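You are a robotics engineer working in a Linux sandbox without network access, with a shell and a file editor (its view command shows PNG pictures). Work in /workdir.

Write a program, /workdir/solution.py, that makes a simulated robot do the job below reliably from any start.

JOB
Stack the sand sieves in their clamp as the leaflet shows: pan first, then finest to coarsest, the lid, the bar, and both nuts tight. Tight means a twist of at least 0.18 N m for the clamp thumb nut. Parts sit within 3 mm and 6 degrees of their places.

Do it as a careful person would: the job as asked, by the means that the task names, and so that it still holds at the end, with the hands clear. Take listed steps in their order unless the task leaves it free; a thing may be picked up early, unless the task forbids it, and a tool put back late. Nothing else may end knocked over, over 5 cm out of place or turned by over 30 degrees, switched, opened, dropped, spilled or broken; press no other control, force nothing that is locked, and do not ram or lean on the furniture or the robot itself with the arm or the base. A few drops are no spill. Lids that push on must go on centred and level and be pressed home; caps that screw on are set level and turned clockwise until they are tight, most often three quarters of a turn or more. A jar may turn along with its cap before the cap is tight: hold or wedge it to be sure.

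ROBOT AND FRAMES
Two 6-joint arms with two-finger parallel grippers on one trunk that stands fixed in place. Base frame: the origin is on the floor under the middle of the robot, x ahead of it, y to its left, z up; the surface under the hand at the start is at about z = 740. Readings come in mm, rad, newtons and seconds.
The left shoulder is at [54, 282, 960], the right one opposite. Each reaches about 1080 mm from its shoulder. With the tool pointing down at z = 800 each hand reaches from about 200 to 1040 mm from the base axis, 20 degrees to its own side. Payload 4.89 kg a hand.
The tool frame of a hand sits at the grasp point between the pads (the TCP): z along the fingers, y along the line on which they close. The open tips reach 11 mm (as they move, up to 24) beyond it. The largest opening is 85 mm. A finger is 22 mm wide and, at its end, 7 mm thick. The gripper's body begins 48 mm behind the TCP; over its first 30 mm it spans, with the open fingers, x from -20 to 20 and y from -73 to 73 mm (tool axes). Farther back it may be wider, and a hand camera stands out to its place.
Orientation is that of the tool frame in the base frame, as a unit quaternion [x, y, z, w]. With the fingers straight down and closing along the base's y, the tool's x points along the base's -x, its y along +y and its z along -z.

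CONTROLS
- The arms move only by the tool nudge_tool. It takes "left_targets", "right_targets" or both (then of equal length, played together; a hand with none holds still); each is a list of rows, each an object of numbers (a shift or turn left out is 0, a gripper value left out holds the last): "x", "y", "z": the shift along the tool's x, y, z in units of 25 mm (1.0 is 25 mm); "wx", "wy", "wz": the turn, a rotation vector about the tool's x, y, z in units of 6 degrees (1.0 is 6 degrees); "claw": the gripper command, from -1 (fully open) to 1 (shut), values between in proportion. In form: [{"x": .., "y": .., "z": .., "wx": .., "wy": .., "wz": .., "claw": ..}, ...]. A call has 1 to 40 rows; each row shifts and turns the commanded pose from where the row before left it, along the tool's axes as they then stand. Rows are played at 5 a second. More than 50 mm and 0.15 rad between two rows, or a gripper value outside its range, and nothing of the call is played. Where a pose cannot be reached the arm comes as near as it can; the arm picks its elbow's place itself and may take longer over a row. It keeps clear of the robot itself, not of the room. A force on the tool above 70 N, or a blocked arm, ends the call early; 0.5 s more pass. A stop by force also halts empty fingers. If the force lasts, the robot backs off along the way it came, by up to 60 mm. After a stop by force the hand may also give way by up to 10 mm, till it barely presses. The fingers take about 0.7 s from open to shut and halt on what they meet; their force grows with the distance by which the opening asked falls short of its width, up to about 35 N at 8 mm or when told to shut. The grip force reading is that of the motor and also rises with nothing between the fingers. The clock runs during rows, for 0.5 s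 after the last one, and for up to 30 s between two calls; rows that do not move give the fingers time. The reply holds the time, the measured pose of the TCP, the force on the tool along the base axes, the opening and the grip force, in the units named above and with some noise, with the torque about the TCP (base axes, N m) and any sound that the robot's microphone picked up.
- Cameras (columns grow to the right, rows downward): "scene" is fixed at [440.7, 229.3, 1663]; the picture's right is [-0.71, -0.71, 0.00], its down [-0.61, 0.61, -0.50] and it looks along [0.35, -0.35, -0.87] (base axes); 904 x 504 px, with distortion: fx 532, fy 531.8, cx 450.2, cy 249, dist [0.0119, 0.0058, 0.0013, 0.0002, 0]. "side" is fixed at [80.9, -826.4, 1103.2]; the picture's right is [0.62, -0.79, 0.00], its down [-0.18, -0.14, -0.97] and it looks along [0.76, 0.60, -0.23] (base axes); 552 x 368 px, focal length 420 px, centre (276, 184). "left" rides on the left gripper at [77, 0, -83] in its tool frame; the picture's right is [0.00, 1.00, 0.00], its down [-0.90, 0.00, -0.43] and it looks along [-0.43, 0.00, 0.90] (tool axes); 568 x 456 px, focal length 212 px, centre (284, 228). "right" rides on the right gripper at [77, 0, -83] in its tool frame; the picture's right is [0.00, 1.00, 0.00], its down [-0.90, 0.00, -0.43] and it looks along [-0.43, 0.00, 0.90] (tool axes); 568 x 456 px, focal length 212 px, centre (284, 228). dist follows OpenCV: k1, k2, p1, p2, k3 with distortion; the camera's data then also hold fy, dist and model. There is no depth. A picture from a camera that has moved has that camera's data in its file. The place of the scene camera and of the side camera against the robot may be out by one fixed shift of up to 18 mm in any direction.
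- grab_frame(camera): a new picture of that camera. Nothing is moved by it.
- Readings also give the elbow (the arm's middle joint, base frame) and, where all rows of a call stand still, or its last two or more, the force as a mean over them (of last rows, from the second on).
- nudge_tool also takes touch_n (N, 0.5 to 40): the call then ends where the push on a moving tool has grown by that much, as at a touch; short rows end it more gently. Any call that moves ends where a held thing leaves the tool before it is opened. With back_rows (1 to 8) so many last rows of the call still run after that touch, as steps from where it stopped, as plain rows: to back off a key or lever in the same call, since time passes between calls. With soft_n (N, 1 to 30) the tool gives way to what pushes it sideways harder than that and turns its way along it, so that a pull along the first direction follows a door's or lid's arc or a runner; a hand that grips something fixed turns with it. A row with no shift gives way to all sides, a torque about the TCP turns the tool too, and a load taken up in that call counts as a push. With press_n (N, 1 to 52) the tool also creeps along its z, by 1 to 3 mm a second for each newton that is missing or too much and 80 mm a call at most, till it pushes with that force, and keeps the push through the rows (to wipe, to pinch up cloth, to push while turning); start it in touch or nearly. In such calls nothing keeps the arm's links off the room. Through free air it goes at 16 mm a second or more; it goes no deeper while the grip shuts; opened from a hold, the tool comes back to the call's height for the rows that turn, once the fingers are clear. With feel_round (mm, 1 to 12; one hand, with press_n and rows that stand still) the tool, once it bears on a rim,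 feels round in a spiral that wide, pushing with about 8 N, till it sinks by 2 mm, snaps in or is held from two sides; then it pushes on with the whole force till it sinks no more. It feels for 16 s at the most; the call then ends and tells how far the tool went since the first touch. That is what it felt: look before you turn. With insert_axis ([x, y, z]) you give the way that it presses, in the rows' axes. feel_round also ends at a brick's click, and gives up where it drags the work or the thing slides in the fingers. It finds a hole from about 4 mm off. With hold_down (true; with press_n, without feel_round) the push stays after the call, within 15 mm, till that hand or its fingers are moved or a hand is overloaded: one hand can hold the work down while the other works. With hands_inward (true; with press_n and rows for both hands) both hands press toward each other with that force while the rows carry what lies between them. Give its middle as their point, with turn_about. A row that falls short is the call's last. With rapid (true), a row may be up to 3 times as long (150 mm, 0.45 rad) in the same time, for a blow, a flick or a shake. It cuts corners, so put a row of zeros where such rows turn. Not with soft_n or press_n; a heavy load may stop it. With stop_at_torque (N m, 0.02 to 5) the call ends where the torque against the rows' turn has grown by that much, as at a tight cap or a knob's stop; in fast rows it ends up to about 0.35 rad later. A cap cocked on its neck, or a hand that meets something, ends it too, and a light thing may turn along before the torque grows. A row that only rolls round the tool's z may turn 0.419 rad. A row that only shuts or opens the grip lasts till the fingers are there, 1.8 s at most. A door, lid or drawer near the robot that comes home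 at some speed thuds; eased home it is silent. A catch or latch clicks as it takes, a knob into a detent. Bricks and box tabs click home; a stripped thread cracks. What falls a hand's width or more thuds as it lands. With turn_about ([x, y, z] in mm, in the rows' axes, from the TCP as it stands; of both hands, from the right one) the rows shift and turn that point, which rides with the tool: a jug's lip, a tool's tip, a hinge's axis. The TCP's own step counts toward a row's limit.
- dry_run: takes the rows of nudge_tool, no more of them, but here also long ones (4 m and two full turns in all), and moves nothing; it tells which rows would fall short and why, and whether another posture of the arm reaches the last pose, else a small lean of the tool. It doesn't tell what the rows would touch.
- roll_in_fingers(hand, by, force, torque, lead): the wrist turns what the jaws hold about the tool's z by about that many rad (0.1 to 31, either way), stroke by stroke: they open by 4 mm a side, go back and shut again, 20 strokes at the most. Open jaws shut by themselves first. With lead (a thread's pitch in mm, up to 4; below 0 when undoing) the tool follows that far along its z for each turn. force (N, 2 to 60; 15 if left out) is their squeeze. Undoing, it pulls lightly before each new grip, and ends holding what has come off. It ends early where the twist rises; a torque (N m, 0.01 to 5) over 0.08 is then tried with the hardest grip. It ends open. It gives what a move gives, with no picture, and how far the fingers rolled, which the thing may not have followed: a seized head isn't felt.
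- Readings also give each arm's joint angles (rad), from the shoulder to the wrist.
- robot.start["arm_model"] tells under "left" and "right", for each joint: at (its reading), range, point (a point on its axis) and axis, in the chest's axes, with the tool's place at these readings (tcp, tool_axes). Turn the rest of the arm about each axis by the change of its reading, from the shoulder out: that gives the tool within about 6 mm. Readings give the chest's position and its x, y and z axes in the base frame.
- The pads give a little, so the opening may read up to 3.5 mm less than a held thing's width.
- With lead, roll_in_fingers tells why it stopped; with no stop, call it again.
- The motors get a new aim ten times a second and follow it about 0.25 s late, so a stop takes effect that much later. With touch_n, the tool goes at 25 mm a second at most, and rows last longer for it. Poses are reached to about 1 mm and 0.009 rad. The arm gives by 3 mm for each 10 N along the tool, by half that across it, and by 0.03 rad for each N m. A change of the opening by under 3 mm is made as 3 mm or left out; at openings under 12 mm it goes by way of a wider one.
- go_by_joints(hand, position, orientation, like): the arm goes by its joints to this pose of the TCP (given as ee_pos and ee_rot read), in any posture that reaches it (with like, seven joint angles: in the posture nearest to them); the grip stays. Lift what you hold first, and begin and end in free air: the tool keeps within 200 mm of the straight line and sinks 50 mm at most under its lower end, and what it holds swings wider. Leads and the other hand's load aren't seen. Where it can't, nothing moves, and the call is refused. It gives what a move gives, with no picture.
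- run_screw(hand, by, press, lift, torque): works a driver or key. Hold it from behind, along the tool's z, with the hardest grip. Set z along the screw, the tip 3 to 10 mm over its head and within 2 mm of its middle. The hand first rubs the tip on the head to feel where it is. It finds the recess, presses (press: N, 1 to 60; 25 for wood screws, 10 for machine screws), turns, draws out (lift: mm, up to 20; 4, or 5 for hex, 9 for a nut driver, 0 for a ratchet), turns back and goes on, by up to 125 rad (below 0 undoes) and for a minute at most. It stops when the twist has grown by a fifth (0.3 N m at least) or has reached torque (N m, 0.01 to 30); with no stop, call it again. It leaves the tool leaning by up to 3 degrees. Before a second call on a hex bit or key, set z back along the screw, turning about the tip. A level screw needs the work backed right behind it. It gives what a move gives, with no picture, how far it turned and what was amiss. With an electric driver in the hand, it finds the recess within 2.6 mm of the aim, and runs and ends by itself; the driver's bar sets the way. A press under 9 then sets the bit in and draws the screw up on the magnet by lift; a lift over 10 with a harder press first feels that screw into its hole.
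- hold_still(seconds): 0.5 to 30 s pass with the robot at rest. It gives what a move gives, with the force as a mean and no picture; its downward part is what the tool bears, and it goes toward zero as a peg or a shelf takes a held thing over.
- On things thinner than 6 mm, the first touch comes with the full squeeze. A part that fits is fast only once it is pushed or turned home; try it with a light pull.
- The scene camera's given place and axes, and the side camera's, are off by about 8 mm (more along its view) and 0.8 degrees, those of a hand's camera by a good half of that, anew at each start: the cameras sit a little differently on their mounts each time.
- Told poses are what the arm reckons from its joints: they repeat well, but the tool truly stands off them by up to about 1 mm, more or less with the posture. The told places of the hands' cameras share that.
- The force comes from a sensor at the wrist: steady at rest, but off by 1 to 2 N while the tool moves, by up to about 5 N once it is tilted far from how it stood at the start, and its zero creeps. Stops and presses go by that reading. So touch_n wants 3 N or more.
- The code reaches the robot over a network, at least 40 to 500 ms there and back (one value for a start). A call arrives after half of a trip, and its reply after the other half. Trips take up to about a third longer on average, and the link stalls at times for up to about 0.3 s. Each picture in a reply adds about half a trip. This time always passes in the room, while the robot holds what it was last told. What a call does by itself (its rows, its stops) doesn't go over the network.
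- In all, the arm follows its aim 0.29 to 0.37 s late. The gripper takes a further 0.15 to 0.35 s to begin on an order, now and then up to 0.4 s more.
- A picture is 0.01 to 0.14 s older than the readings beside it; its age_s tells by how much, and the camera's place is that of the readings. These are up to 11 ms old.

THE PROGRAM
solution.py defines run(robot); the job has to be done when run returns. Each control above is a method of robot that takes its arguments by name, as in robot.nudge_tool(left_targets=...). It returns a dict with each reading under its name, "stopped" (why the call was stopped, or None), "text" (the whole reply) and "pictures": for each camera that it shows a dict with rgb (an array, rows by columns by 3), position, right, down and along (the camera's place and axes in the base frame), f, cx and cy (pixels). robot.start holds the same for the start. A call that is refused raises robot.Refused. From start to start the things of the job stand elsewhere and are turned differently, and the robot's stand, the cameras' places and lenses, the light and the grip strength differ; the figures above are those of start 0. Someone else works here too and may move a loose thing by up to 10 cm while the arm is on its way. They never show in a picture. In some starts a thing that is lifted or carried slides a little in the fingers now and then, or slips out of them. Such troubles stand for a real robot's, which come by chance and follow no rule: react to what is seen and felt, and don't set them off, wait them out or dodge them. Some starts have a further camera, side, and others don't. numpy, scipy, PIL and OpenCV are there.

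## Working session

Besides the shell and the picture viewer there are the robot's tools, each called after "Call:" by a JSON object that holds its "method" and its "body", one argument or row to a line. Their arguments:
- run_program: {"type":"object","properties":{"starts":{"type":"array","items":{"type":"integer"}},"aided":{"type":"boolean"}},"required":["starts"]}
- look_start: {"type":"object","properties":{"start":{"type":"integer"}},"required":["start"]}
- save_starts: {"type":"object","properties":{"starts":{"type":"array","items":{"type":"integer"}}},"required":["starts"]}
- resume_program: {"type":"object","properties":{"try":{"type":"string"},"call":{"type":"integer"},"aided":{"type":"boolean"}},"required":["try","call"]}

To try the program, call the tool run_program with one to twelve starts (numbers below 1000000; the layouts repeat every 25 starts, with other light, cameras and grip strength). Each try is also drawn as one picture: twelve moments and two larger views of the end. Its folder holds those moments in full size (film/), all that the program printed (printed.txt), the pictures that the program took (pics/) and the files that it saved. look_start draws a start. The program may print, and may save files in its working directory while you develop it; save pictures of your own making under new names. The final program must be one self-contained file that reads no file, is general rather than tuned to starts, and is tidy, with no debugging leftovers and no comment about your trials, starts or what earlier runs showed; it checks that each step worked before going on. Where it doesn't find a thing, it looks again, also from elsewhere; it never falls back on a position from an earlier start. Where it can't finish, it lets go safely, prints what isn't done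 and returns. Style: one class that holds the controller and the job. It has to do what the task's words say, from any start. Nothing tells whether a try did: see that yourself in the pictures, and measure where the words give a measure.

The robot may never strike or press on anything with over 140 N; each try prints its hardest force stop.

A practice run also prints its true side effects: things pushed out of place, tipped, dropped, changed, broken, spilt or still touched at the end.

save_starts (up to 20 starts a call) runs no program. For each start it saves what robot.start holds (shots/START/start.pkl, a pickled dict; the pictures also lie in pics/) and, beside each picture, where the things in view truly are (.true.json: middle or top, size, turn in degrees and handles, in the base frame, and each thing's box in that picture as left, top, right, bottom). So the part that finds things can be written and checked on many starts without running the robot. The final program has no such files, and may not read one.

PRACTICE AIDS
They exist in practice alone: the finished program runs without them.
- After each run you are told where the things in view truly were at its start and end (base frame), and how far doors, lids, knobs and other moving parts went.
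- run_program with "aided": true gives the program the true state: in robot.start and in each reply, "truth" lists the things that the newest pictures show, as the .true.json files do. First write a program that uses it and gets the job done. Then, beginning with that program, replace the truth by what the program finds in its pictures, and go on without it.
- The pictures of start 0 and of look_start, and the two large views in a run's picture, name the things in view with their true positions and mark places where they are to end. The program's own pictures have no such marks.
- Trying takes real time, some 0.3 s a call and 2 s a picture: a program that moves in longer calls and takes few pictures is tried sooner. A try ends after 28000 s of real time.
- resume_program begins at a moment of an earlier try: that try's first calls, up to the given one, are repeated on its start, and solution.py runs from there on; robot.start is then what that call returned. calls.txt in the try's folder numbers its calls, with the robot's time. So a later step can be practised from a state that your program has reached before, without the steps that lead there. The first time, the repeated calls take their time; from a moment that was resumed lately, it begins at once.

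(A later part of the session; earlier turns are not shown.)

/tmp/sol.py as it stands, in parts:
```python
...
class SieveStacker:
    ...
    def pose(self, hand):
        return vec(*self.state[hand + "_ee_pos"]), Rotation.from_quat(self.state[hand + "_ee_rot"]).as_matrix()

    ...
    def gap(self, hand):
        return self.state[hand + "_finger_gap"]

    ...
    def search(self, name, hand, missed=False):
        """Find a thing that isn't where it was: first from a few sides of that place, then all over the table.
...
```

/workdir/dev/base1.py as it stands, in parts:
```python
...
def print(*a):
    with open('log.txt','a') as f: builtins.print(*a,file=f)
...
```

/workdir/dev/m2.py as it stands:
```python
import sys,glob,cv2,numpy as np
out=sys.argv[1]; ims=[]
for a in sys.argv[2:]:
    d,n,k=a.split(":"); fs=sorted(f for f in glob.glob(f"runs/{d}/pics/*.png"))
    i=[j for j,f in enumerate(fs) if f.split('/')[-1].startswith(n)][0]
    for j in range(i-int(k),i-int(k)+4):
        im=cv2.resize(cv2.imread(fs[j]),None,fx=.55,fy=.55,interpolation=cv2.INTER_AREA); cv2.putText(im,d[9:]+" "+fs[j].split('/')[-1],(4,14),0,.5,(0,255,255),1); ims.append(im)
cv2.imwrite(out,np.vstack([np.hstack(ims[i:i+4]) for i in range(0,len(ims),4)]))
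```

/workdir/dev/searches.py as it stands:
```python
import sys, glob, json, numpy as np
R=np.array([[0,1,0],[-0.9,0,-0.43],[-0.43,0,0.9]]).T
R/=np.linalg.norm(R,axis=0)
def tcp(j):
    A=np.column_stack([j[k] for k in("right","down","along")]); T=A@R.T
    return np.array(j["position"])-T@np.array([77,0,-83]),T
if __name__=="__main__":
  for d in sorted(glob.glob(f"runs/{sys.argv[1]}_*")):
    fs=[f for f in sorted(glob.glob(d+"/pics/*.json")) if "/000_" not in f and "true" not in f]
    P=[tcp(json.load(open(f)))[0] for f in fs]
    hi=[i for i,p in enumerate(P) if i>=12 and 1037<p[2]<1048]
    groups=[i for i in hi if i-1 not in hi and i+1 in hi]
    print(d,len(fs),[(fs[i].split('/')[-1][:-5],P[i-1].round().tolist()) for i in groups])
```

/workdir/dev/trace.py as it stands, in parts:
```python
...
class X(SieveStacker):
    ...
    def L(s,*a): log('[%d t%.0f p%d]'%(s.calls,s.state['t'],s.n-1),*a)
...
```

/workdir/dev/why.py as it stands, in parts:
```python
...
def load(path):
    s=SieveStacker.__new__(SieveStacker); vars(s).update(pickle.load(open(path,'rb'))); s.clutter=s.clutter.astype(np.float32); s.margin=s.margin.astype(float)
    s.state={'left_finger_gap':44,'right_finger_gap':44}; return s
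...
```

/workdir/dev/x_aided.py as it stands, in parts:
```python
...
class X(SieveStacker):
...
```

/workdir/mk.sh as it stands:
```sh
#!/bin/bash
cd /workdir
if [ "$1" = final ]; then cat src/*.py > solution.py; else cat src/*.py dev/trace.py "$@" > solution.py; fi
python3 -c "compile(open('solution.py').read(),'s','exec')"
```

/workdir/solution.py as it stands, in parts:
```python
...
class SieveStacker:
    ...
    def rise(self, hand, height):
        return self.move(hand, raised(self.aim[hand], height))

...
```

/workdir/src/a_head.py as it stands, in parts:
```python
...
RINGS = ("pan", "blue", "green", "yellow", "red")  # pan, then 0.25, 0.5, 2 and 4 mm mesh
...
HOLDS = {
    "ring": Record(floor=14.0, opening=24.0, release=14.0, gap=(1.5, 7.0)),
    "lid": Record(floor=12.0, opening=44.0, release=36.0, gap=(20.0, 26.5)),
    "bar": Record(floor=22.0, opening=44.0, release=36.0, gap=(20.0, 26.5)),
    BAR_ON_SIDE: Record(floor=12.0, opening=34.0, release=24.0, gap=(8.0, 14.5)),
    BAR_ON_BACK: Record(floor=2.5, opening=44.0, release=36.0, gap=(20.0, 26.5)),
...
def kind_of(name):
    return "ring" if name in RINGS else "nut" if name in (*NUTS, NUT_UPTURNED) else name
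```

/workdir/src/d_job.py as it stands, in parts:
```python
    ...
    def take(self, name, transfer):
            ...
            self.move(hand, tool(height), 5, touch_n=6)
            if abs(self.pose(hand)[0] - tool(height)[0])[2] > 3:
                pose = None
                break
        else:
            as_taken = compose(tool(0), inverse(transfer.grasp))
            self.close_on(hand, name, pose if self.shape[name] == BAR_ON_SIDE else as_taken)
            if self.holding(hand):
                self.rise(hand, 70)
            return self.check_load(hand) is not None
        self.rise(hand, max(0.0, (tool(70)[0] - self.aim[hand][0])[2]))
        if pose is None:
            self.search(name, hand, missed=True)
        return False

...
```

Call:
{"method": "run_program", "body": {
  "starts": [52023,52049,52068,52088,52100,52127,52154,52181,52209,52235]
}}

```text
start 52023: the program ran to its end; ended at 1075 s after 532 calls; force stops 0; side effects: none; picture: runs/055_start52023/film.png
truly, at the start (base frame, mm): sieve clamp middle [906.0, -120.0, 841.0], turned -96.0 degrees; catch pan middle [791.0, -365.0, 757.0], turned -118.0 degrees; blue sieve middle [1040.0, 88.0, 757.0], turned -32.0 degrees; green sieve middle [771.0, -583.0, 757.0], turned 76.0 degrees; yellow sieve middle [788.0, 266.0, 757.0], turned 8.0 degrees; red sieve middle [939.0, -325.0, 757.0], turned 168.0 degrees; sieve lid middle [820.0, 70.0, 753.0], turned -83.0 degrees; clamp bar middle [770.0, -150.0, 757.0], turned -75.0 degrees; clamp thumb nut middle [711.0, 8.0, 747.0], turned -178.0 degrees; clamp thumb nut middle [901.0, -543.0, 747.0], turned 125.0 degrees
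truly, at the end (base frame, mm): sieve clamp middle [905.0, -120.0, 841.0], turned -96.0 degrees; catch pan middle [905.0, -120.0, 769.0], turned -46.0 degrees; blue sieve middle [905.0, -120.0, 796.0], turned -50.0 degrees; green sieve middle [904.0, -120.0, 823.0], turned 162.0 degrees; yellow sieve middle [905.0, -120.0, 850.0], turned 2.0 degrees; red sieve middle [905.0, -119.0, 877.0], turned -136.0 degrees; sieve lid middle [905.0, -119.0, 900.0], turned -74.0 degrees; clamp bar middle [905.0, -120.0, 914.0], turned 84.0 degrees; clamp thumb nut middle [898.0, -194.0, 938.0], turned 110.0 degrees; clamp thumb nut middle [913.0, -46.0, 938.0], turned 65.0 degrees
The sieves are stacked, and both nuts held against a twist of 0.22 N m.

start 52049: the program ran to its end; ended at 1141 s after 484 calls; force stops 0; side effects: none; picture: runs/055_start52049/film.png
truly, at the start (base frame, mm): sieve clamp middle [908.0, -206.0, 841.0], turned 104.0 degrees; catch pan middle [757.0, -428.0, 757.0], turned -65.0 degrees; blue sieve middle [949.0, 15.0, 757.0], turned 1.0 degrees; green sieve middle [714.0, -597.0, 757.0], turned -1.0 degrees; yellow sieve middle [792.0, 85.0, 757.0], turned 81.0 degrees; red sieve middle [961.0, -475.0, 757.0], turned 25.0 degrees; sieve lid middle [701.0, -56.0, 753.0], turned -20.0 degrees; clamp bar middle [703.0, -186.0, 757.0], turned 166.0 degrees; clamp thumb nut middle [853.0, 198.0, 747.0], turned -53.0 degrees; clamp thumb nut middle [808.0, -583.0, 747.0], turned -175.0 degrees
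truly, at the end (base frame, mm): sieve clamp middle [873.0, -213.0, 841.0], turned 104.0 degrees; catch pan middle [873.0, -212.0, 769.0], turned -111.0 degrees; blue sieve middle [873.0, -212.0, 796.0], turned -29.0 degrees; green sieve middle [873.0, -213.0, 823.0], turned 115.0 degrees; yellow sieve middle [873.0, -213.0, 850.0], turned -3.0 degrees; red sieve middle [872.0, -213.0, 877.0], turned 14.0 degrees; sieve lid middle [873.0, -213.0, 900.0], turned -55.0 degrees; clamp bar middle [872.0, -213.0, 914.0], turned 104.0 degrees; clamp thumb nut middle [891.0, -285.0, 938.0], turned -150.0 degrees; clamp thumb nut middle [856.0, -141.0, 938.0], turned 127.0 degrees
The sieves are stacked, and both nuts held against a twist of 0.22 N m.

start 52068: the program ran to its end; ended at 1135 s after 494 calls; force stops 0; side effects: none; picture: runs/055_start52068/film.png
truly, at the start (base frame, mm): sieve clamp middle [887.0, -342.0, 841.0], turned 4.0 degrees; catch pan middle [676.0, -486.0, 757.0], turned 36.0 degrees; blue sieve middle [797.0, -92.0, 757.0], turned -72.0 degrees; green sieve middle [698.0, -729.0, 757.0], turned 143.0 degrees; yellow sieve middle [955.0, 57.0, 757.0], turned 72.0 degrees; red sieve middle [916.0, -575.0, 757.0], turned 161.0 degrees; sieve lid middle [623.0, -72.0, 753.0], turned -57.0 degrees; clamp bar middle [730.0, -297.0, 757.0], turned -77.0 degrees; clamp thumb nut middle [937.0, -200.0, 747.0], turned -136.0 degrees; clamp thumb nut middle [779.0, -604.0, 747.0], turned -34.0 degrees
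truly, at the end (base frame, mm): sieve clamp middle [887.0, -342.0, 841.0], turned 4.0 degrees; catch pan middle [887.0, -342.0, 769.0], turned 53.0 degrees; blue sieve middle [887.0, -342.0, 796.0], turned -87.0 degrees; green sieve middle [887.0, -342.0, 823.0], turned 174.0 degrees; yellow sieve middle [887.0, -342.0, 850.0], turned -14.0 degrees; red sieve middle [887.0, -342.0, 877.0], turned 178.0 degrees; sieve lid middle [886.0, -342.0, 900.0], turned -72.0 degrees; clamp bar middle [887.0, -341.0, 914.0], turned 4.0 degrees; clamp thumb nut middle [961.0, -336.0, 938.0], turned -159.0 degrees; clamp thumb nut middle [814.0, -348.0, 938.0], turned -73.0 degrees
The sieves are stacked, and both nuts held against a twist of 0.22 N m.

start 52088: the program ran to its end; ended at 1152 s after 537 calls; force stops 0; side effects: none; picture: runs/055_start52088/film.png
truly, at the start (base frame, mm): sieve clamp middle [907.0, -184.0, 841.0], turned -128.0 degrees; catch pan middle [738.0, -378.0, 757.0], turned -85.0 degrees; blue sieve middle [886.0, 50.0, 757.0], turned -165.0 degrees; green sieve middle [745.0, -569.0, 757.0], turned 82.0 degrees; yellow sieve middle [789.0, 193.0, 757.0], turned 6.0 degrees; red sieve middle [985.0, -391.0, 757.0], turned 163.0 degrees; sieve lid middle [694.0, 42.0, 753.0], turned 5.0 degrees; clamp bar middle [742.0, -140.0, 757.0], turned -84.0 degrees; clamp thumb nut middle [999.0, 198.0, 747.0], turned -134.0 degrees; clamp thumb nut middle [899.0, -623.0, 747.0], turned -150.0 degrees
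truly, at the end (base frame, mm): sieve clamp middle [906.0, -184.0, 841.0], turned -128.0 degrees; catch pan middle [906.0, -184.0, 769.0], turned -43.0 degrees; blue sieve middle [906.0, -183.0, 796.0], turned 160.0 degrees; green sieve middle [906.0, -183.0, 823.0], turned 140.0 degrees; yellow sieve middle [906.0, -183.0, 850.0], turned -37.0 degrees; red sieve middle [905.0, -183.0, 877.0], turned 174.0 degrees; sieve lid middle [905.0, -183.0, 900.0], turned -16.0 degrees; clamp bar middle [906.0, -183.0, 914.0], turned -129.0 degrees; clamp thumb nut middle [952.0, -126.0, 938.0], turned 120.0 degrees; clamp thumb nut middle [861.0, -242.0, 938.0], turned 175.0 degrees
The sieves are stacked, and both nuts held against a twist of 0.22 N m.

start 52100: the program ran to its end; ended at 746 s after 427 calls; force stops 0; side effects: none; picture: runs/055_start52100/film.png
truly, at the start (base frame, mm): sieve clamp middle [865.0, -200.0, 841.0], turned -90.0 degrees; catch pan middle [722.0, -262.0, 757.0], turned 5.0 degrees; blue sieve middle [883.0, -27.0, 757.0], turned 89.0 degrees; green sieve middle [898.0, -658.0, 757.0], turned 59.0 degrees; yellow sieve middle [757.0, 136.0, 757.0], turned -60.0 degrees; red sieve middle [985.0, -386.0, 757.0], turned 164.0 degrees; sieve lid middle [719.0, -80.0, 753.0], turned 82.0 degrees; clamp bar middle [977.0, -62.0, 757.0], turned 85.0 degrees; clamp thumb nut middle [915.0, 125.0, 747.0], turned -102.0 degrees; clamp thumb nut middle [884.0, -390.0, 747.0], turned 132.0 degrees
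truly, at the end (base frame, mm): sieve clamp middle [865.0, -200.0, 841.0], turned -90.0 degrees; catch pan middle [865.0, -200.0, 769.0], turned 93.0 degrees; blue sieve middle [865.0, -200.0, 796.0], turned 101.0 degrees; green sieve middle [865.0, -200.0, 823.0], turned 157.0 degrees; yellow sieve middle [864.0, -201.0, 850.0], turned 4.0 degrees; red sieve middle [864.0, -201.0, 877.0], turned 174.0 degrees; sieve lid middle [865.0, -202.0, 900.0], turned 107.0 degrees; clamp bar middle [964.0, -61.0, 757.0], turned 85.0 degrees; clamp thumb nut middle [915.0, 125.0, 747.0], turned -102.0 degrees; clamp thumb nut middle [884.0, -390.0, 747.0], turned 132.0 degrees
Not done: the bar wouldn't go into its place. Not in place: bar, first nut, second nut. The nuts are not known to be tight.

start 52127: the program ran to its end; ended at 934 s after 481 calls; force stops 0; side effects: none; picture: runs/055_start52127/film.png
truly, at the start (base frame, mm): sieve clamp middle [855.0, -223.0, 841.0], turned 0.0 degrees; catch pan middle [758.0, -610.0, 757.0], turned -46.0 degrees; blue sieve middle [913.0, 197.0, 757.0], turned -162.0 degrees; green sieve middle [785.0, -406.0, 757.0], turned -178.0 degrees; yellow sieve middle [908.0, -16.0, 757.0], turned 88.0 degrees; red sieve middle [966.0, -666.0, 757.0], turned -166.0 degrees; sieve lid middle [756.0, -5.0, 753.0], turned 124.0 degrees; clamp bar middle [672.0, -364.0, 757.0], turned 97.0 degrees; clamp thumb nut middle [801.0, 233.0, 747.0], turned 3.0 degrees; clamp thumb nut middle [890.0, -522.0, 747.0], turned -17.0 degrees
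truly, at the end (base frame, mm): sieve clamp middle [855.0, -223.0, 841.0], turned 0.0 degrees; catch pan middle [855.0, -223.0, 769.0], turned -29.0 degrees; blue sieve middle [854.0, -223.0, 796.0], turned 155.0 degrees; green sieve middle [854.0, -224.0, 823.0], turned -174.0 degrees; yellow sieve middle [854.0, -224.0, 850.0], turned 146.0 degrees; red sieve middle [854.0, -223.0, 877.0], turned -137.0 degrees; sieve lid middle [855.0, -223.0, 900.0], turned 109.0 degrees; clamp bar middle [854.0, -223.0, 914.0], turned -180.0 degrees; clamp thumb nut middle [929.0, -223.0, 938.0], turned -85.0 degrees; clamp thumb nut middle [781.0, -223.0, 938.0], turned -37.0 degrees
The sieves are stacked, and both nuts held against a twist of 0.22 N m.

start 52154: the program ran to its end; ended at 1061 s after 480 calls; force stops 0; side effects: none; picture: runs/055_start52154/film.png
truly, at the start (base frame, mm): sieve clamp middle [883.0, -267.0, 841.0], turned 102.0 degrees; catch pan middle [692.0, -505.0, 757.0], turned 91.0 degrees; blue sieve middle [819.0, -14.0, 757.0], turned -165.0 degrees; green sieve middle [743.0, -680.0, 757.0], turned -92.0 degrees; yellow sieve middle [731.0, 192.0, 757.0], turned -36.0 degrees; red sieve middle [901.0, -466.0, 757.0], turned 118.0 degrees; sieve lid middle [663.0, -85.0, 753.0], turned 160.0 degrees; clamp bar middle [693.0, -285.0, 757.0], turned -70.0 degrees; clamp thumb nut middle [885.0, 109.0, 747.0], turned -129.0 degrees; clamp thumb nut middle [962.0, -586.0, 747.0], turned 157.0 degrees
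truly, at the end (base frame, mm): sieve clamp middle [883.0, -267.0, 841.0], turned 102.0 degrees; catch pan middle [883.0, -267.0, 769.0], turned -153.0 degrees; blue sieve middle [883.0, -267.0, 796.0], turned -80.0 degrees; green sieve middle [882.0, -266.0, 823.0], turned 39.0 degrees; yellow sieve middle [883.0, -266.0, 850.0], turned -106.0 degrees; red sieve middle [883.0, -266.0, 877.0], turned 84.0 degrees; sieve lid middle [883.0, -267.0, 900.0], turned 114.0 degrees; clamp bar middle [883.0, -268.0, 914.0], turned -79.0 degrees; clamp thumb nut middle [868.0, -194.0, 938.0], turned 164.0 degrees; clamp thumb nut middle [898.0, -339.0, 938.0], turned 92.0 degrees
The sieves are stacked, and both nuts held against a twist of 0.22 N m.

start 52181: the program ran to its end; ended at 1133 s after 497 calls; force stops 0; side effects: none; picture: runs/055_start52181/film.png
truly, at the start (base frame, mm): sieve clamp middle [888.0, -162.0, 841.0], turned 131.0 degrees; catch pan middle [744.0, -404.0, 757.0], turned 80.0 degrees; blue sieve middle [898.0, 67.0, 757.0], turned -56.0 degrees; green sieve middle [735.0, -586.0, 757.0], turned 112.0 degrees; yellow sieve middle [713.0, 95.0, 757.0], turned 99.0 degrees; red sieve middle [911.0, -369.0, 757.0], turned -145.0 degrees; sieve lid middle [1063.0, 209.0, 753.0], turned 31.0 degrees; clamp bar middle [696.0, -182.0, 757.0], turned -110.0 degrees; clamp thumb nut middle [768.0, -7.0, 747.0], turned 169.0 degrees; clamp thumb nut middle [842.0, -554.0, 747.0], turned 31.0 degrees
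truly, at the end (base frame, mm): sieve clamp middle [888.0, -162.0, 841.0], turned 130.0 degrees; catch pan middle [889.0, -163.0, 769.0], turned 45.0 degrees; blue sieve middle [888.0, -162.0, 796.0], turned -46.0 degrees; green sieve middle [889.0, -163.0, 823.0], turned 91.0 degrees; yellow sieve middle [888.0, -164.0, 850.0], turned 19.0 degrees; red sieve middle [888.0, -163.0, 877.0], turned -150.0 degrees; sieve lid middle [888.0, -162.0, 900.0], turned 1.0 degrees; clamp bar middle [888.0, -162.0, 914.0], turned 130.0 degrees; clamp thumb nut middle [840.0, -106.0, 938.0], turned 149.0 degrees; clamp thumb nut middle [936.0, -219.0, 938.0], turned -57.0 degrees
The sieves are stacked, and both nuts held against a twist of 0.22 N m.

start 52209: the program ran to its end; ended at 992 s after 469 calls; force stops 0; side effects: none; picture: runs/055_start52209/film.png
truly, at the start (base frame, mm): sieve clamp middle [889.0, -196.0, 841.0], turned -106.0 degrees; catch pan middle [728.0, -489.0, 757.0], turned -30.0 degrees; blue sieve middle [891.0, 55.0, 757.0], turned -69.0 degrees; green sieve middle [912.0, -597.0, 757.0], turned 86.0 degrees; yellow sieve middle [655.0, 149.0, 757.0], turned 8.0 degrees; red sieve middle [902.0, -405.0, 757.0], turned 32.0 degrees; sieve lid middle [654.0, -1.0, 753.0], turned -94.0 degrees; clamp bar middle [696.0, -172.0, 757.0], turned 143.0 degrees; clamp thumb nut middle [758.0, 74.0, 747.0], turned 65.0 degrees; clamp thumb nut middle [709.0, -322.0, 747.0], turned 91.0 degrees; sieve leaflet middle [1132.0, -257.0, 873.0], turned -87.0 degrees
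truly, at the end (base frame, mm): sieve clamp middle [889.0, -196.0, 841.0], turned -106.0 degrees; catch pan middle [889.0, -196.0, 769.0], turned 53.0 degrees; blue sieve middle [888.0, -196.0, 796.0], turned -85.0 degrees; green sieve middle [888.0, -196.0, 823.0], turned 170.0 degrees; yellow sieve middle [888.0, -196.0, 850.0], turned 35.0 degrees; red sieve middle [889.0, -196.0, 877.0], turned 71.0 degrees; sieve lid middle [889.0, -195.0, 900.0], turned -94.0 degrees; clamp bar middle [888.0, -197.0, 914.0], turned -106.0 degrees; clamp thumb nut middle [910.0, -125.0, 938.0], turned -7.0 degrees; clamp thumb nut middle [868.0, -267.0, 938.0], turned 63.0 degrees
The sieves are stacked, and both nuts held against a twist of 0.22 N m.

start 52235: the program ran to its end; ended at 993 s after 521 calls; force stops 0; side effects: none; picture: runs/055_start52235/film.png
truly, at the start (base frame, mm): sieve clamp middle [921.0, -237.0, 841.0], turned -87.0 degrees; catch pan middle [758.0, -430.0, 757.0], turned 134.0 degrees; blue sieve middle [947.0, 30.0, 757.0], turned -120.0 degrees; green sieve middle [853.0, -632.0, 757.0], turned -28.0 degrees; yellow sieve middle [751.0, 186.0, 757.0], turned -158.0 degrees; red sieve middle [965.0, -436.0, 757.0], turned -18.0 degrees; sieve lid middle [773.0, -26.0, 753.0], turned 62.0 degrees; clamp bar middle [767.0, -242.0, 757.0], turned -53.0 degrees; clamp thumb nut middle [948.0, 181.0, 747.0], turned -170.0 degrees; clamp thumb nut middle [964.0, -543.0, 747.0], turned -126.0 degrees
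truly, at the end (base frame, mm): sieve clamp middle [921.0, -237.0, 841.0], turned -87.0 degrees; catch pan middle [921.0, -237.0, 769.0], turned -119.0 degrees; blue sieve middle [921.0, -237.0, 796.0], turned -111.0 degrees; green sieve middle [921.0, -237.0, 823.0], turned 78.0 degrees; yellow sieve middle [921.0, -237.0, 850.0], turned 137.0 degrees; red sieve middle [920.0, -237.0, 877.0], turned -37.0 degrees; sieve lid middle [920.0, -237.0, 900.0], turned 97.0 degrees; clamp bar middle [921.0, -236.0, 914.0], turned 93.0 degrees; clamp thumb nut middle [926.0, -311.0, 938.0], turned 99.0 degrees; clamp thumb nut middle [917.0, -163.0, 938.0], turned -159.0 degrees
The sieves are stacked, and both nuts held against a twist of 0.22 N m.
```

```bash
cd /workdir && python dev/searches.py 055
```

```text
runs/055_start52023 83 []
runs/055_start52049 97 [('038_right', [721.0, -89.0, 1041.0])]
runs/055_start52068 95 [('038_right', [720.0, -89.0, 1040.0])]
runs/055_start52088 90 [('376_left', [996.0, 199.0, 839.0])]
runs/055_start52100 129 [('148_right', [716.0, 160.0, 807.0]), ('271_left', [971.0, -57.0, 808.0]), ('287_left', [969.0, -57.0, 810.0]), ('302_left', [967.0, -57.0, 810.0]), ('317_left', [965.0, -57.0, 810.0]), ('333_left', [964.0, -56.0, 809.0]), ('348_left', [963.0, -56.0, 810.0]), ('366_left', [960.0, -56.0, 809.0]), ('381_left', [958.0, -56.0, 810.0]), ('396_left', [956.0, -56.0, 811.0]), ('411_left', [957.0, -56.0, 811.0]), ('425_left', [958.0, -56.0, 811.0]), ('440_left', [958.0, -56.0, 810.0]), ('455_left', [958.0, -56.0, 811.0]), ('470_left', [958.0, -56.0, 811.0])]
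runs/055_start52127 84 []
runs/055_start52154 85 []
runs/055_start52181 91 []
runs/055_start52209 83 []
runs/055_start52235 87 []
```

```bash
cd /workdir && python dev/m2.py /tmp/a.png 055_start52100:271:3 055_start52100:287:3; grep -h -A6 "PLAN bar" runs/038_start300/log.txt runs/025_start100/log.txt runs/048_start0/log.txt| cut -c1-160; ./mk.sh dev/x_aided.py >/dev/null; cat > dev/x15.py <<'EOF'

_c=X.close_on
def close_on(s,hand,name,pose):
    _c(s,hand,name,pose)
    if name=='bar': s.L('   closed',name,'gap',s.gap(hand),'grip',s.state[hand+'_grip_force'],'F',s.state[hand+'_ft_force'],'cant %.0f'%np.degrees(np.arcsin(s.pose(hand)[1][2,1])))
X.close_on=close_on
EOF
./mk.sh dev/x15.py
```

```text
[213 t394 p53] PLAN bar ('left', 'lean', 20, 265, 0, [800.0, 0.0], 'cost 14.7') 1.2s
[233 t439 p57]    lowered bar [-65.2, 200.6, -156.5] F [-0.2, 1.2, 1.0] gap 26.4
[235 t442 p57] PLAN bar ('right', 'lean', 0, 0, 90, False, 'cost 0.6') 0.1s
[238 t451 p58]    see sight_part bar OK q0.90 n94 d [-1.1, -2.2, -0.0] [0.0, 0.0, -0.1] at [798.2, -2.2, 740.0] tilt 0.0 true [798.0, -2.0, 757.0] 0 -180.0
[259 t487 p64]    see leave bar OK q0.84 n88 d [2.2, 0.2, 2.7] [0.1, -4.2, 0.0] at [864.9, -198.2, 899.7] tilt 4.2 true [865.0, -200.0, 917.0] 4 -90.0
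[261 t489 p65]    see leave bar OK q0.80 n83 d [2.3, 0.1, 2.6] [-0.1, -4.0, -0.0] at [864.9, -198.1, 899.6] tilt 4.0 true [865.0, -200.0, 917.0] 4 -90.0
[274 t514 p68]    see leave bar OK q0.80 n84 d [-1.2, -0.1, 1.0] [0.3, 3.0, 0.2] at [864.9, -201.5, 898.0] tilt 3.0 true [866.0, -201.0, 917.0] 4 -90.0
[275 t516 p68] PLAN first nut ('right', 'lean', 10, 0, 10, False, 'cost 1.0') 0.1s
[275 t516 p68] PLAN second nut ('right', 'lean', 38, 30, 0, False, 'cost 4.2') 0.1s
--
[208 t338 p53] PLAN bar ('left', 'lean', 20, 265, 0, [800.0, 0.0], 'cost 14.7') 1.1s
[226 t374 p57]    lowered bar [-65.0, 199.6, -156.5] F [0.5, -0.9, 1.0] gap 26.4
[228 t378 p57] PLAN bar ('right', 'lean', 0, 0, 90, False, 'cost 0.6') 0.0s
[249 t416 p62]    feel ['the right tool went since the first touch: [0.3, -0.1, -8.8]']
[255 t422 p64] PLAN first nut ('right', 'lean', 10, 0, 10, False, 'cost 1.0') 0.1s
[255 t422 p64] PLAN second nut ('right', 'lean', 38, 30, 0, False, 'cost 4.2') 0.1s
[255 t422 p64] PLAN first nut ('right', 'lean', 0, 0, 0, False, 'cost 0.4') 0.1s
[255 t422 p64] PLAN second nut ('left', 'lean', 30, -15, -30, False, 'cost 3.1') 0.1s
[255 t422 p64] PLAN first nut ('right', 'lean', 0, 0, 0, False, 'cost 0.4') 0.1s
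--
[238 t398 p55] PLAN bar ('left', 'lean', 20, 265, 0, [800.0, 0.0], 'cost 14.7') 1.3s
[259 t440 p59]    lowered bar [-70.4, 186.7, -156.6] F [0.6, 0.2, 0.2] gap 26.4
[261 t444 p59] PLAN bar ('right', 'lean', 0, 0, 87, False, 'cost 0.6') 0.1s
[283 t482 p64]    feel ['the right tool went since the first touch: [-0.3, -0.6, -8.6]']
[289 t488 p66] PLAN first nut ('right', 'lean', 10, 0, 10, False, 'cost 1.0') 0.1s
[289 t488 p66] PLAN second nut ('right', 'lean', 38, 15, 0, False, 'cost 4.2') 0.1s
[289 t488 p66] PLAN first nut ('right', 'lean', 0, 0, 0, False, 'cost 0.4') 0.1s
[289 t488 p66] PLAN second nut ('left', 'lean', 30, -15, -30, False, 'cost 3.1') 0.1s
[289 t488 p66] PLAN first nut ('right', 'lean', 0, 0, 0, False, 'cost 0.4') 0.1s
```

View /tmp/a.png

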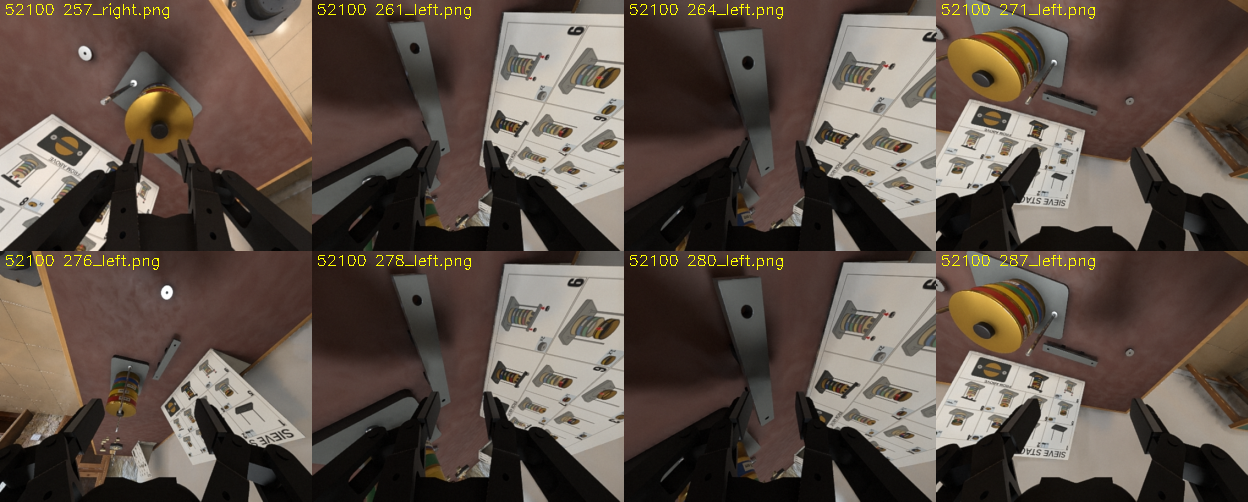

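Call:
{"method": "run_program", "body": {
  "starts": [52100],
  "aided": true
}}

```text
start 52100: the program ran to its end; ended at 738 s after 422 calls; force stops 0; side effects: none; picture: runs/056_start52100/film.png
truly, at the start (base frame, mm): sieve clamp middle [865.0, -200.0, 841.0], turned -90.0 degrees; catch pan middle [722.0, -262.0, 757.0], turned 5.0 degrees; blue sieve middle [883.0, -27.0, 757.0], turned 89.0 degrees; green sieve middle [898.0, -658.0, 757.0], turned 59.0 degrees; yellow sieve middle [757.0, 136.0, 757.0], turned -60.0 degrees; red sieve middle [985.0, -386.0, 757.0], turned 164.0 degrees; sieve lid middle [719.0, -80.0, 753.0], turned 82.0 degrees; clamp bar middle [977.0, -62.0, 757.0], turned 85.0 degrees; clamp thumb nut middle [915.0, 125.0, 747.0], turned -102.0 degrees; clamp thumb nut middle [884.0, -390.0, 747.0], turned 132.0 degrees
truly, at the end (base frame, mm): sieve clamp middle [865.0, -200.0, 841.0], turned -90.0 degrees; catch pan middle [865.0, -201.0, 769.0], turned 96.0 degrees; blue sieve middle [866.0, -201.0, 796.0], turned 104.0 degrees; green sieve middle [865.0, -201.0, 823.0], turned 164.0 degrees; yellow sieve middle [865.0, -201.0, 850.0], turned -29.0 degrees; red sieve middle [864.0, -201.0, 877.0], turned 173.0 degrees; sieve lid middle [865.0, -202.0, 900.0], turned 108.0 degrees; clamp bar middle [962.0, -61.0, 757.0], turned 84.0 degrees; clamp thumb nut middle [915.0, 125.0, 747.0], turned -102.0 degrees; clamp thumb nut middle [884.0, -390.0, 747.0], turned 132.0 degrees
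Not done: the bar wouldn't go into its place. Not in place: bar, first nut, second nut. The nuts are not known to be tight.
```

```bash
cd /workdir && grep -h -A22 -m1 "PLAN bar" runs/056_*/log.txt | cut -c1-160; grep EARLY runs/056_*/log.txt; ls runs/056_*/state_* | tr '\n' ' ' | sed 's#runs/056_start52100/##g'
```

```text
[219 t345 p53] PLAN bar ('left', 'lean', 20, 265, 0, [800.0, 0.0], 'cost 14.7') 1.3s
[226 t361 p55]    closed bar gap 26.5 grip 38.3 F [0.0, -0.4, 0.3] cant 35
[228 t364 p55] SEARCH bar check_load gap 36.3
[234 t376 p58] register fir(915,125)0.97 bar(976,-61)0.93
[234 t376 p58]    found [976.0, -61.0, 740.0] err [0.0, 1.0, 0.0] tilt 0/0
[234 t376 p58] PLAN bar ('left', 'lean', 20, 266, 0, [800.0, 0.0], 'cost 14.6') 1.2s
[241 t389 p60]    closed bar gap 26.5 grip 38.9 F [-0.2, -1.0, 0.1] cant 35
[243 t392 p60] SEARCH bar check_load gap 36.3
[249 t404 p63] register fir(915,125)0.95 bar(973,-61)0.94
[249 t404 p63]    found [973.0, -61.0, 740.0] err [0.0, -0.0, 0.0] tilt 0/0
[249 t404 p63] PLAN bar ('left', 'lean', 20, 266, 0, [800.0, 0.0], 'cost 14.5') 1.1s
[255 t416 p65]    closed bar gap 26.5 grip 39.4 F [-0.4, -0.9, 0.1] cant 35
[257 t420 p65] SEARCH bar check_load gap 36.3
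[263 t431 p68] register fir(915,125)0.95 bar(969,-61)0.94
[263 t431 p68]    found [969.0, -61.0, 740.0] err [0.0, 0.0, 0.0] tilt 0/0
[263 t431 p68] PLAN bar ('left', 'lean', 20, 265, 0, [800.0, 0.0], 'cost 14.5') 1.0s
[270 t444 p70]    closed bar gap 26.5 grip 38.6 F [0.3, -1.4, 0.8] cant 35
[272 t447 p70] SEARCH bar check_load gap 36.3
[278 t459 p73] register fir(915,125)0.96 bar(967,-61)0.94
[278 t459 p73]    found [967.0, -61.0, 740.0] err [-0.0, 0.0, 0.0] tilt 0/0
[278 t459 p73] PLAN bar ('left', 'lean', 20, 265, 0, [800.0, 0.0], 'cost 14.5') 1.3s
[284 t471 p75]    closed bar gap 26.5 grip 38.8 F [-1.0, 0.0, -0.1] cant 35
[286 t474 p75] SEARCH bar check_load gap 36.1
state_120.pkl state_155.pkl state_190.pkl state_219.pkl state_26.pkl state_56.pkl state_85.pkl 
```

```bash
cd /workdir && cat > dev/gaps.py <<'EOF'
from inh import *
import re
def one(run):
    out=[]
    for f in sorted(glob.glob(f'../runs/{run}/p*.pkl')):
        d=pickle.load(open(f,'rb'))
        if d['tag'].startswith('check_load'):
            n=d['tag'][11:]; out.append((kind_of(d['mem'].get('shape',{}).get(n,n)),d['read'][d['cam']+'_finger_gap']))
    for l in open(f'../runs/{run}/log.txt'):
        m=re.search(r'lowered (\w+) \[.*?, .*?, (.*?)\]',l)
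        if m and m[1] in (*RINGS,'lid') and abs(float(m[2]))<10: out.append(('z '+('ring' if m[1] in RINGS[1:] else m[1]),float(m[2])))
    return out
R=sum(Pool(4).map(one,[r for r in sorted(os.listdir('../runs')) if r[:3] in('034','037','038','039','041','043','048','051')]),[])
for k in sorted({r[0] for r in R}):
    v=[r[1] for r in R if r[0]==k]; print(k,len(v),np.percentile(v,[0,1,50,95,99,100]),HOLDS[k].gap if k in HOLDS else np.histogram(v,[-9,-2,-1,0,1,2,2.8,4,6,10])[0])
EOF
cd dev && python gaps.py
```

```text
bar 229 [23.9 23.9 24.  24.2 26.4 26.4] (20.0, 26.5)
bar on its back 4 [24. 24. 24. 24. 24. 24.] (20.0, 26.5)
bar on its side 12 [12. 12. 12. 12. 12. 12.] (8.0, 14.5)
lid 240 [22.8  22.96 23.7  24.1  24.2  24.2 ] (20.0, 26.5)
nut 401 [26.7 26.8 27.7 28.1 28.2 28.2] (24.0, 30.0)
ring 1237 [2.6 2.7 4.  4.9 5.2 5.5] (1.5, 7.0)
z lid 59 [-4.   -2.96 -0.1   0.71  3.47  6.6 ] [ 2  6 24 25  1  0  0  0  1]
z pan 60 [-2.   -1.76 -0.3   0.9   1.24  1.3 ] [ 0  9 30 18  3  0  0  0  0]
z ring 258 [-2.9  -2.49 -0.5   7.    7.7   8.4 ] [  9  62 109  52   3   0   0   6  17]
```

```bash
cd /workdir && python - <<'EOF'
def sub(p,a,b):
    s=open(p).read(); assert s.count(a)==1,a; open(p,'w').write(s.replace(a,b))
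sub('src/a_head.py','''"bar": Record(floor=22.0, opening=44.0, release=36.0, gap=(20.0, 26.5)),''','''"bar": Record(floor=22.0, opening=44.0, release=36.0, gap=(20.0, 30.0)),  # by its sides or across its edges''')
sub('src/d_job.py','''                self.rise(hand, 70)
            return self.check_load''','''                self.rise(hand, 70)
            else:
                self.setbacks.append((name, hand, transfer.lean))
            return self.check_load''')
EOF
./mk.sh final && awk 'length>120' solution.py; grep -n "truth\|pickle\|open(" solution.py; cp solution.py final_v5.py
```

```text
(no output)
```

Call:
{"method": "run_program", "body": {
  "starts": [52100]
}}

```text
start 52100: the program ran to its end; ended at 978 s after 500 calls; force stops 0; side effects: none; picture: runs/057_start52100/film.png
truly, at the start (base frame, mm): sieve clamp middle [865.0, -200.0, 841.0], turned -90.0 degrees; catch pan middle [722.0, -262.0, 757.0], turned 5.0 degrees; blue sieve middle [883.0, -27.0, 757.0], turned 89.0 degrees; green sieve middle [898.0, -658.0, 757.0], turned 59.0 degrees; yellow sieve middle [757.0, 136.0, 757.0], turned -60.0 degrees; red sieve middle [985.0, -386.0, 757.0], turned 164.0 degrees; sieve lid middle [719.0, -80.0, 753.0], turned 82.0 degrees; clamp bar middle [977.0, -62.0, 757.0], turned 85.0 degrees; clamp thumb nut middle [915.0, 125.0, 747.0], turned -102.0 degrees; clamp thumb nut middle [884.0, -390.0, 747.0], turned 132.0 degrees
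truly, at the end (base frame, mm): sieve clamp middle [865.0, -200.0, 841.0], turned -90.0 degrees; catch pan middle [866.0, -201.0, 769.0], turned 95.0 degrees; blue sieve middle [865.0, -201.0, 796.0], turned 105.0 degrees; green sieve middle [865.0, -201.0, 823.0], turned 165.0 degrees; yellow sieve middle [863.0, -201.0, 850.0], turned -39.0 degrees; red sieve middle [863.0, -201.0, 877.0], turned 173.0 degrees; sieve lid middle [864.0, -201.0, 900.0], turned 107.0 degrees; clamp bar middle [864.0, -201.0, 914.0], turned -90.0 degrees; clamp thumb nut middle [865.0, -126.0, 938.0], turned 152.0 degrees; clamp thumb nut middle [865.0, -274.0, 938.0], turned -44.0 degrees
The sieves are stacked, and both nuts held against a twist of 0.22 N m.
```

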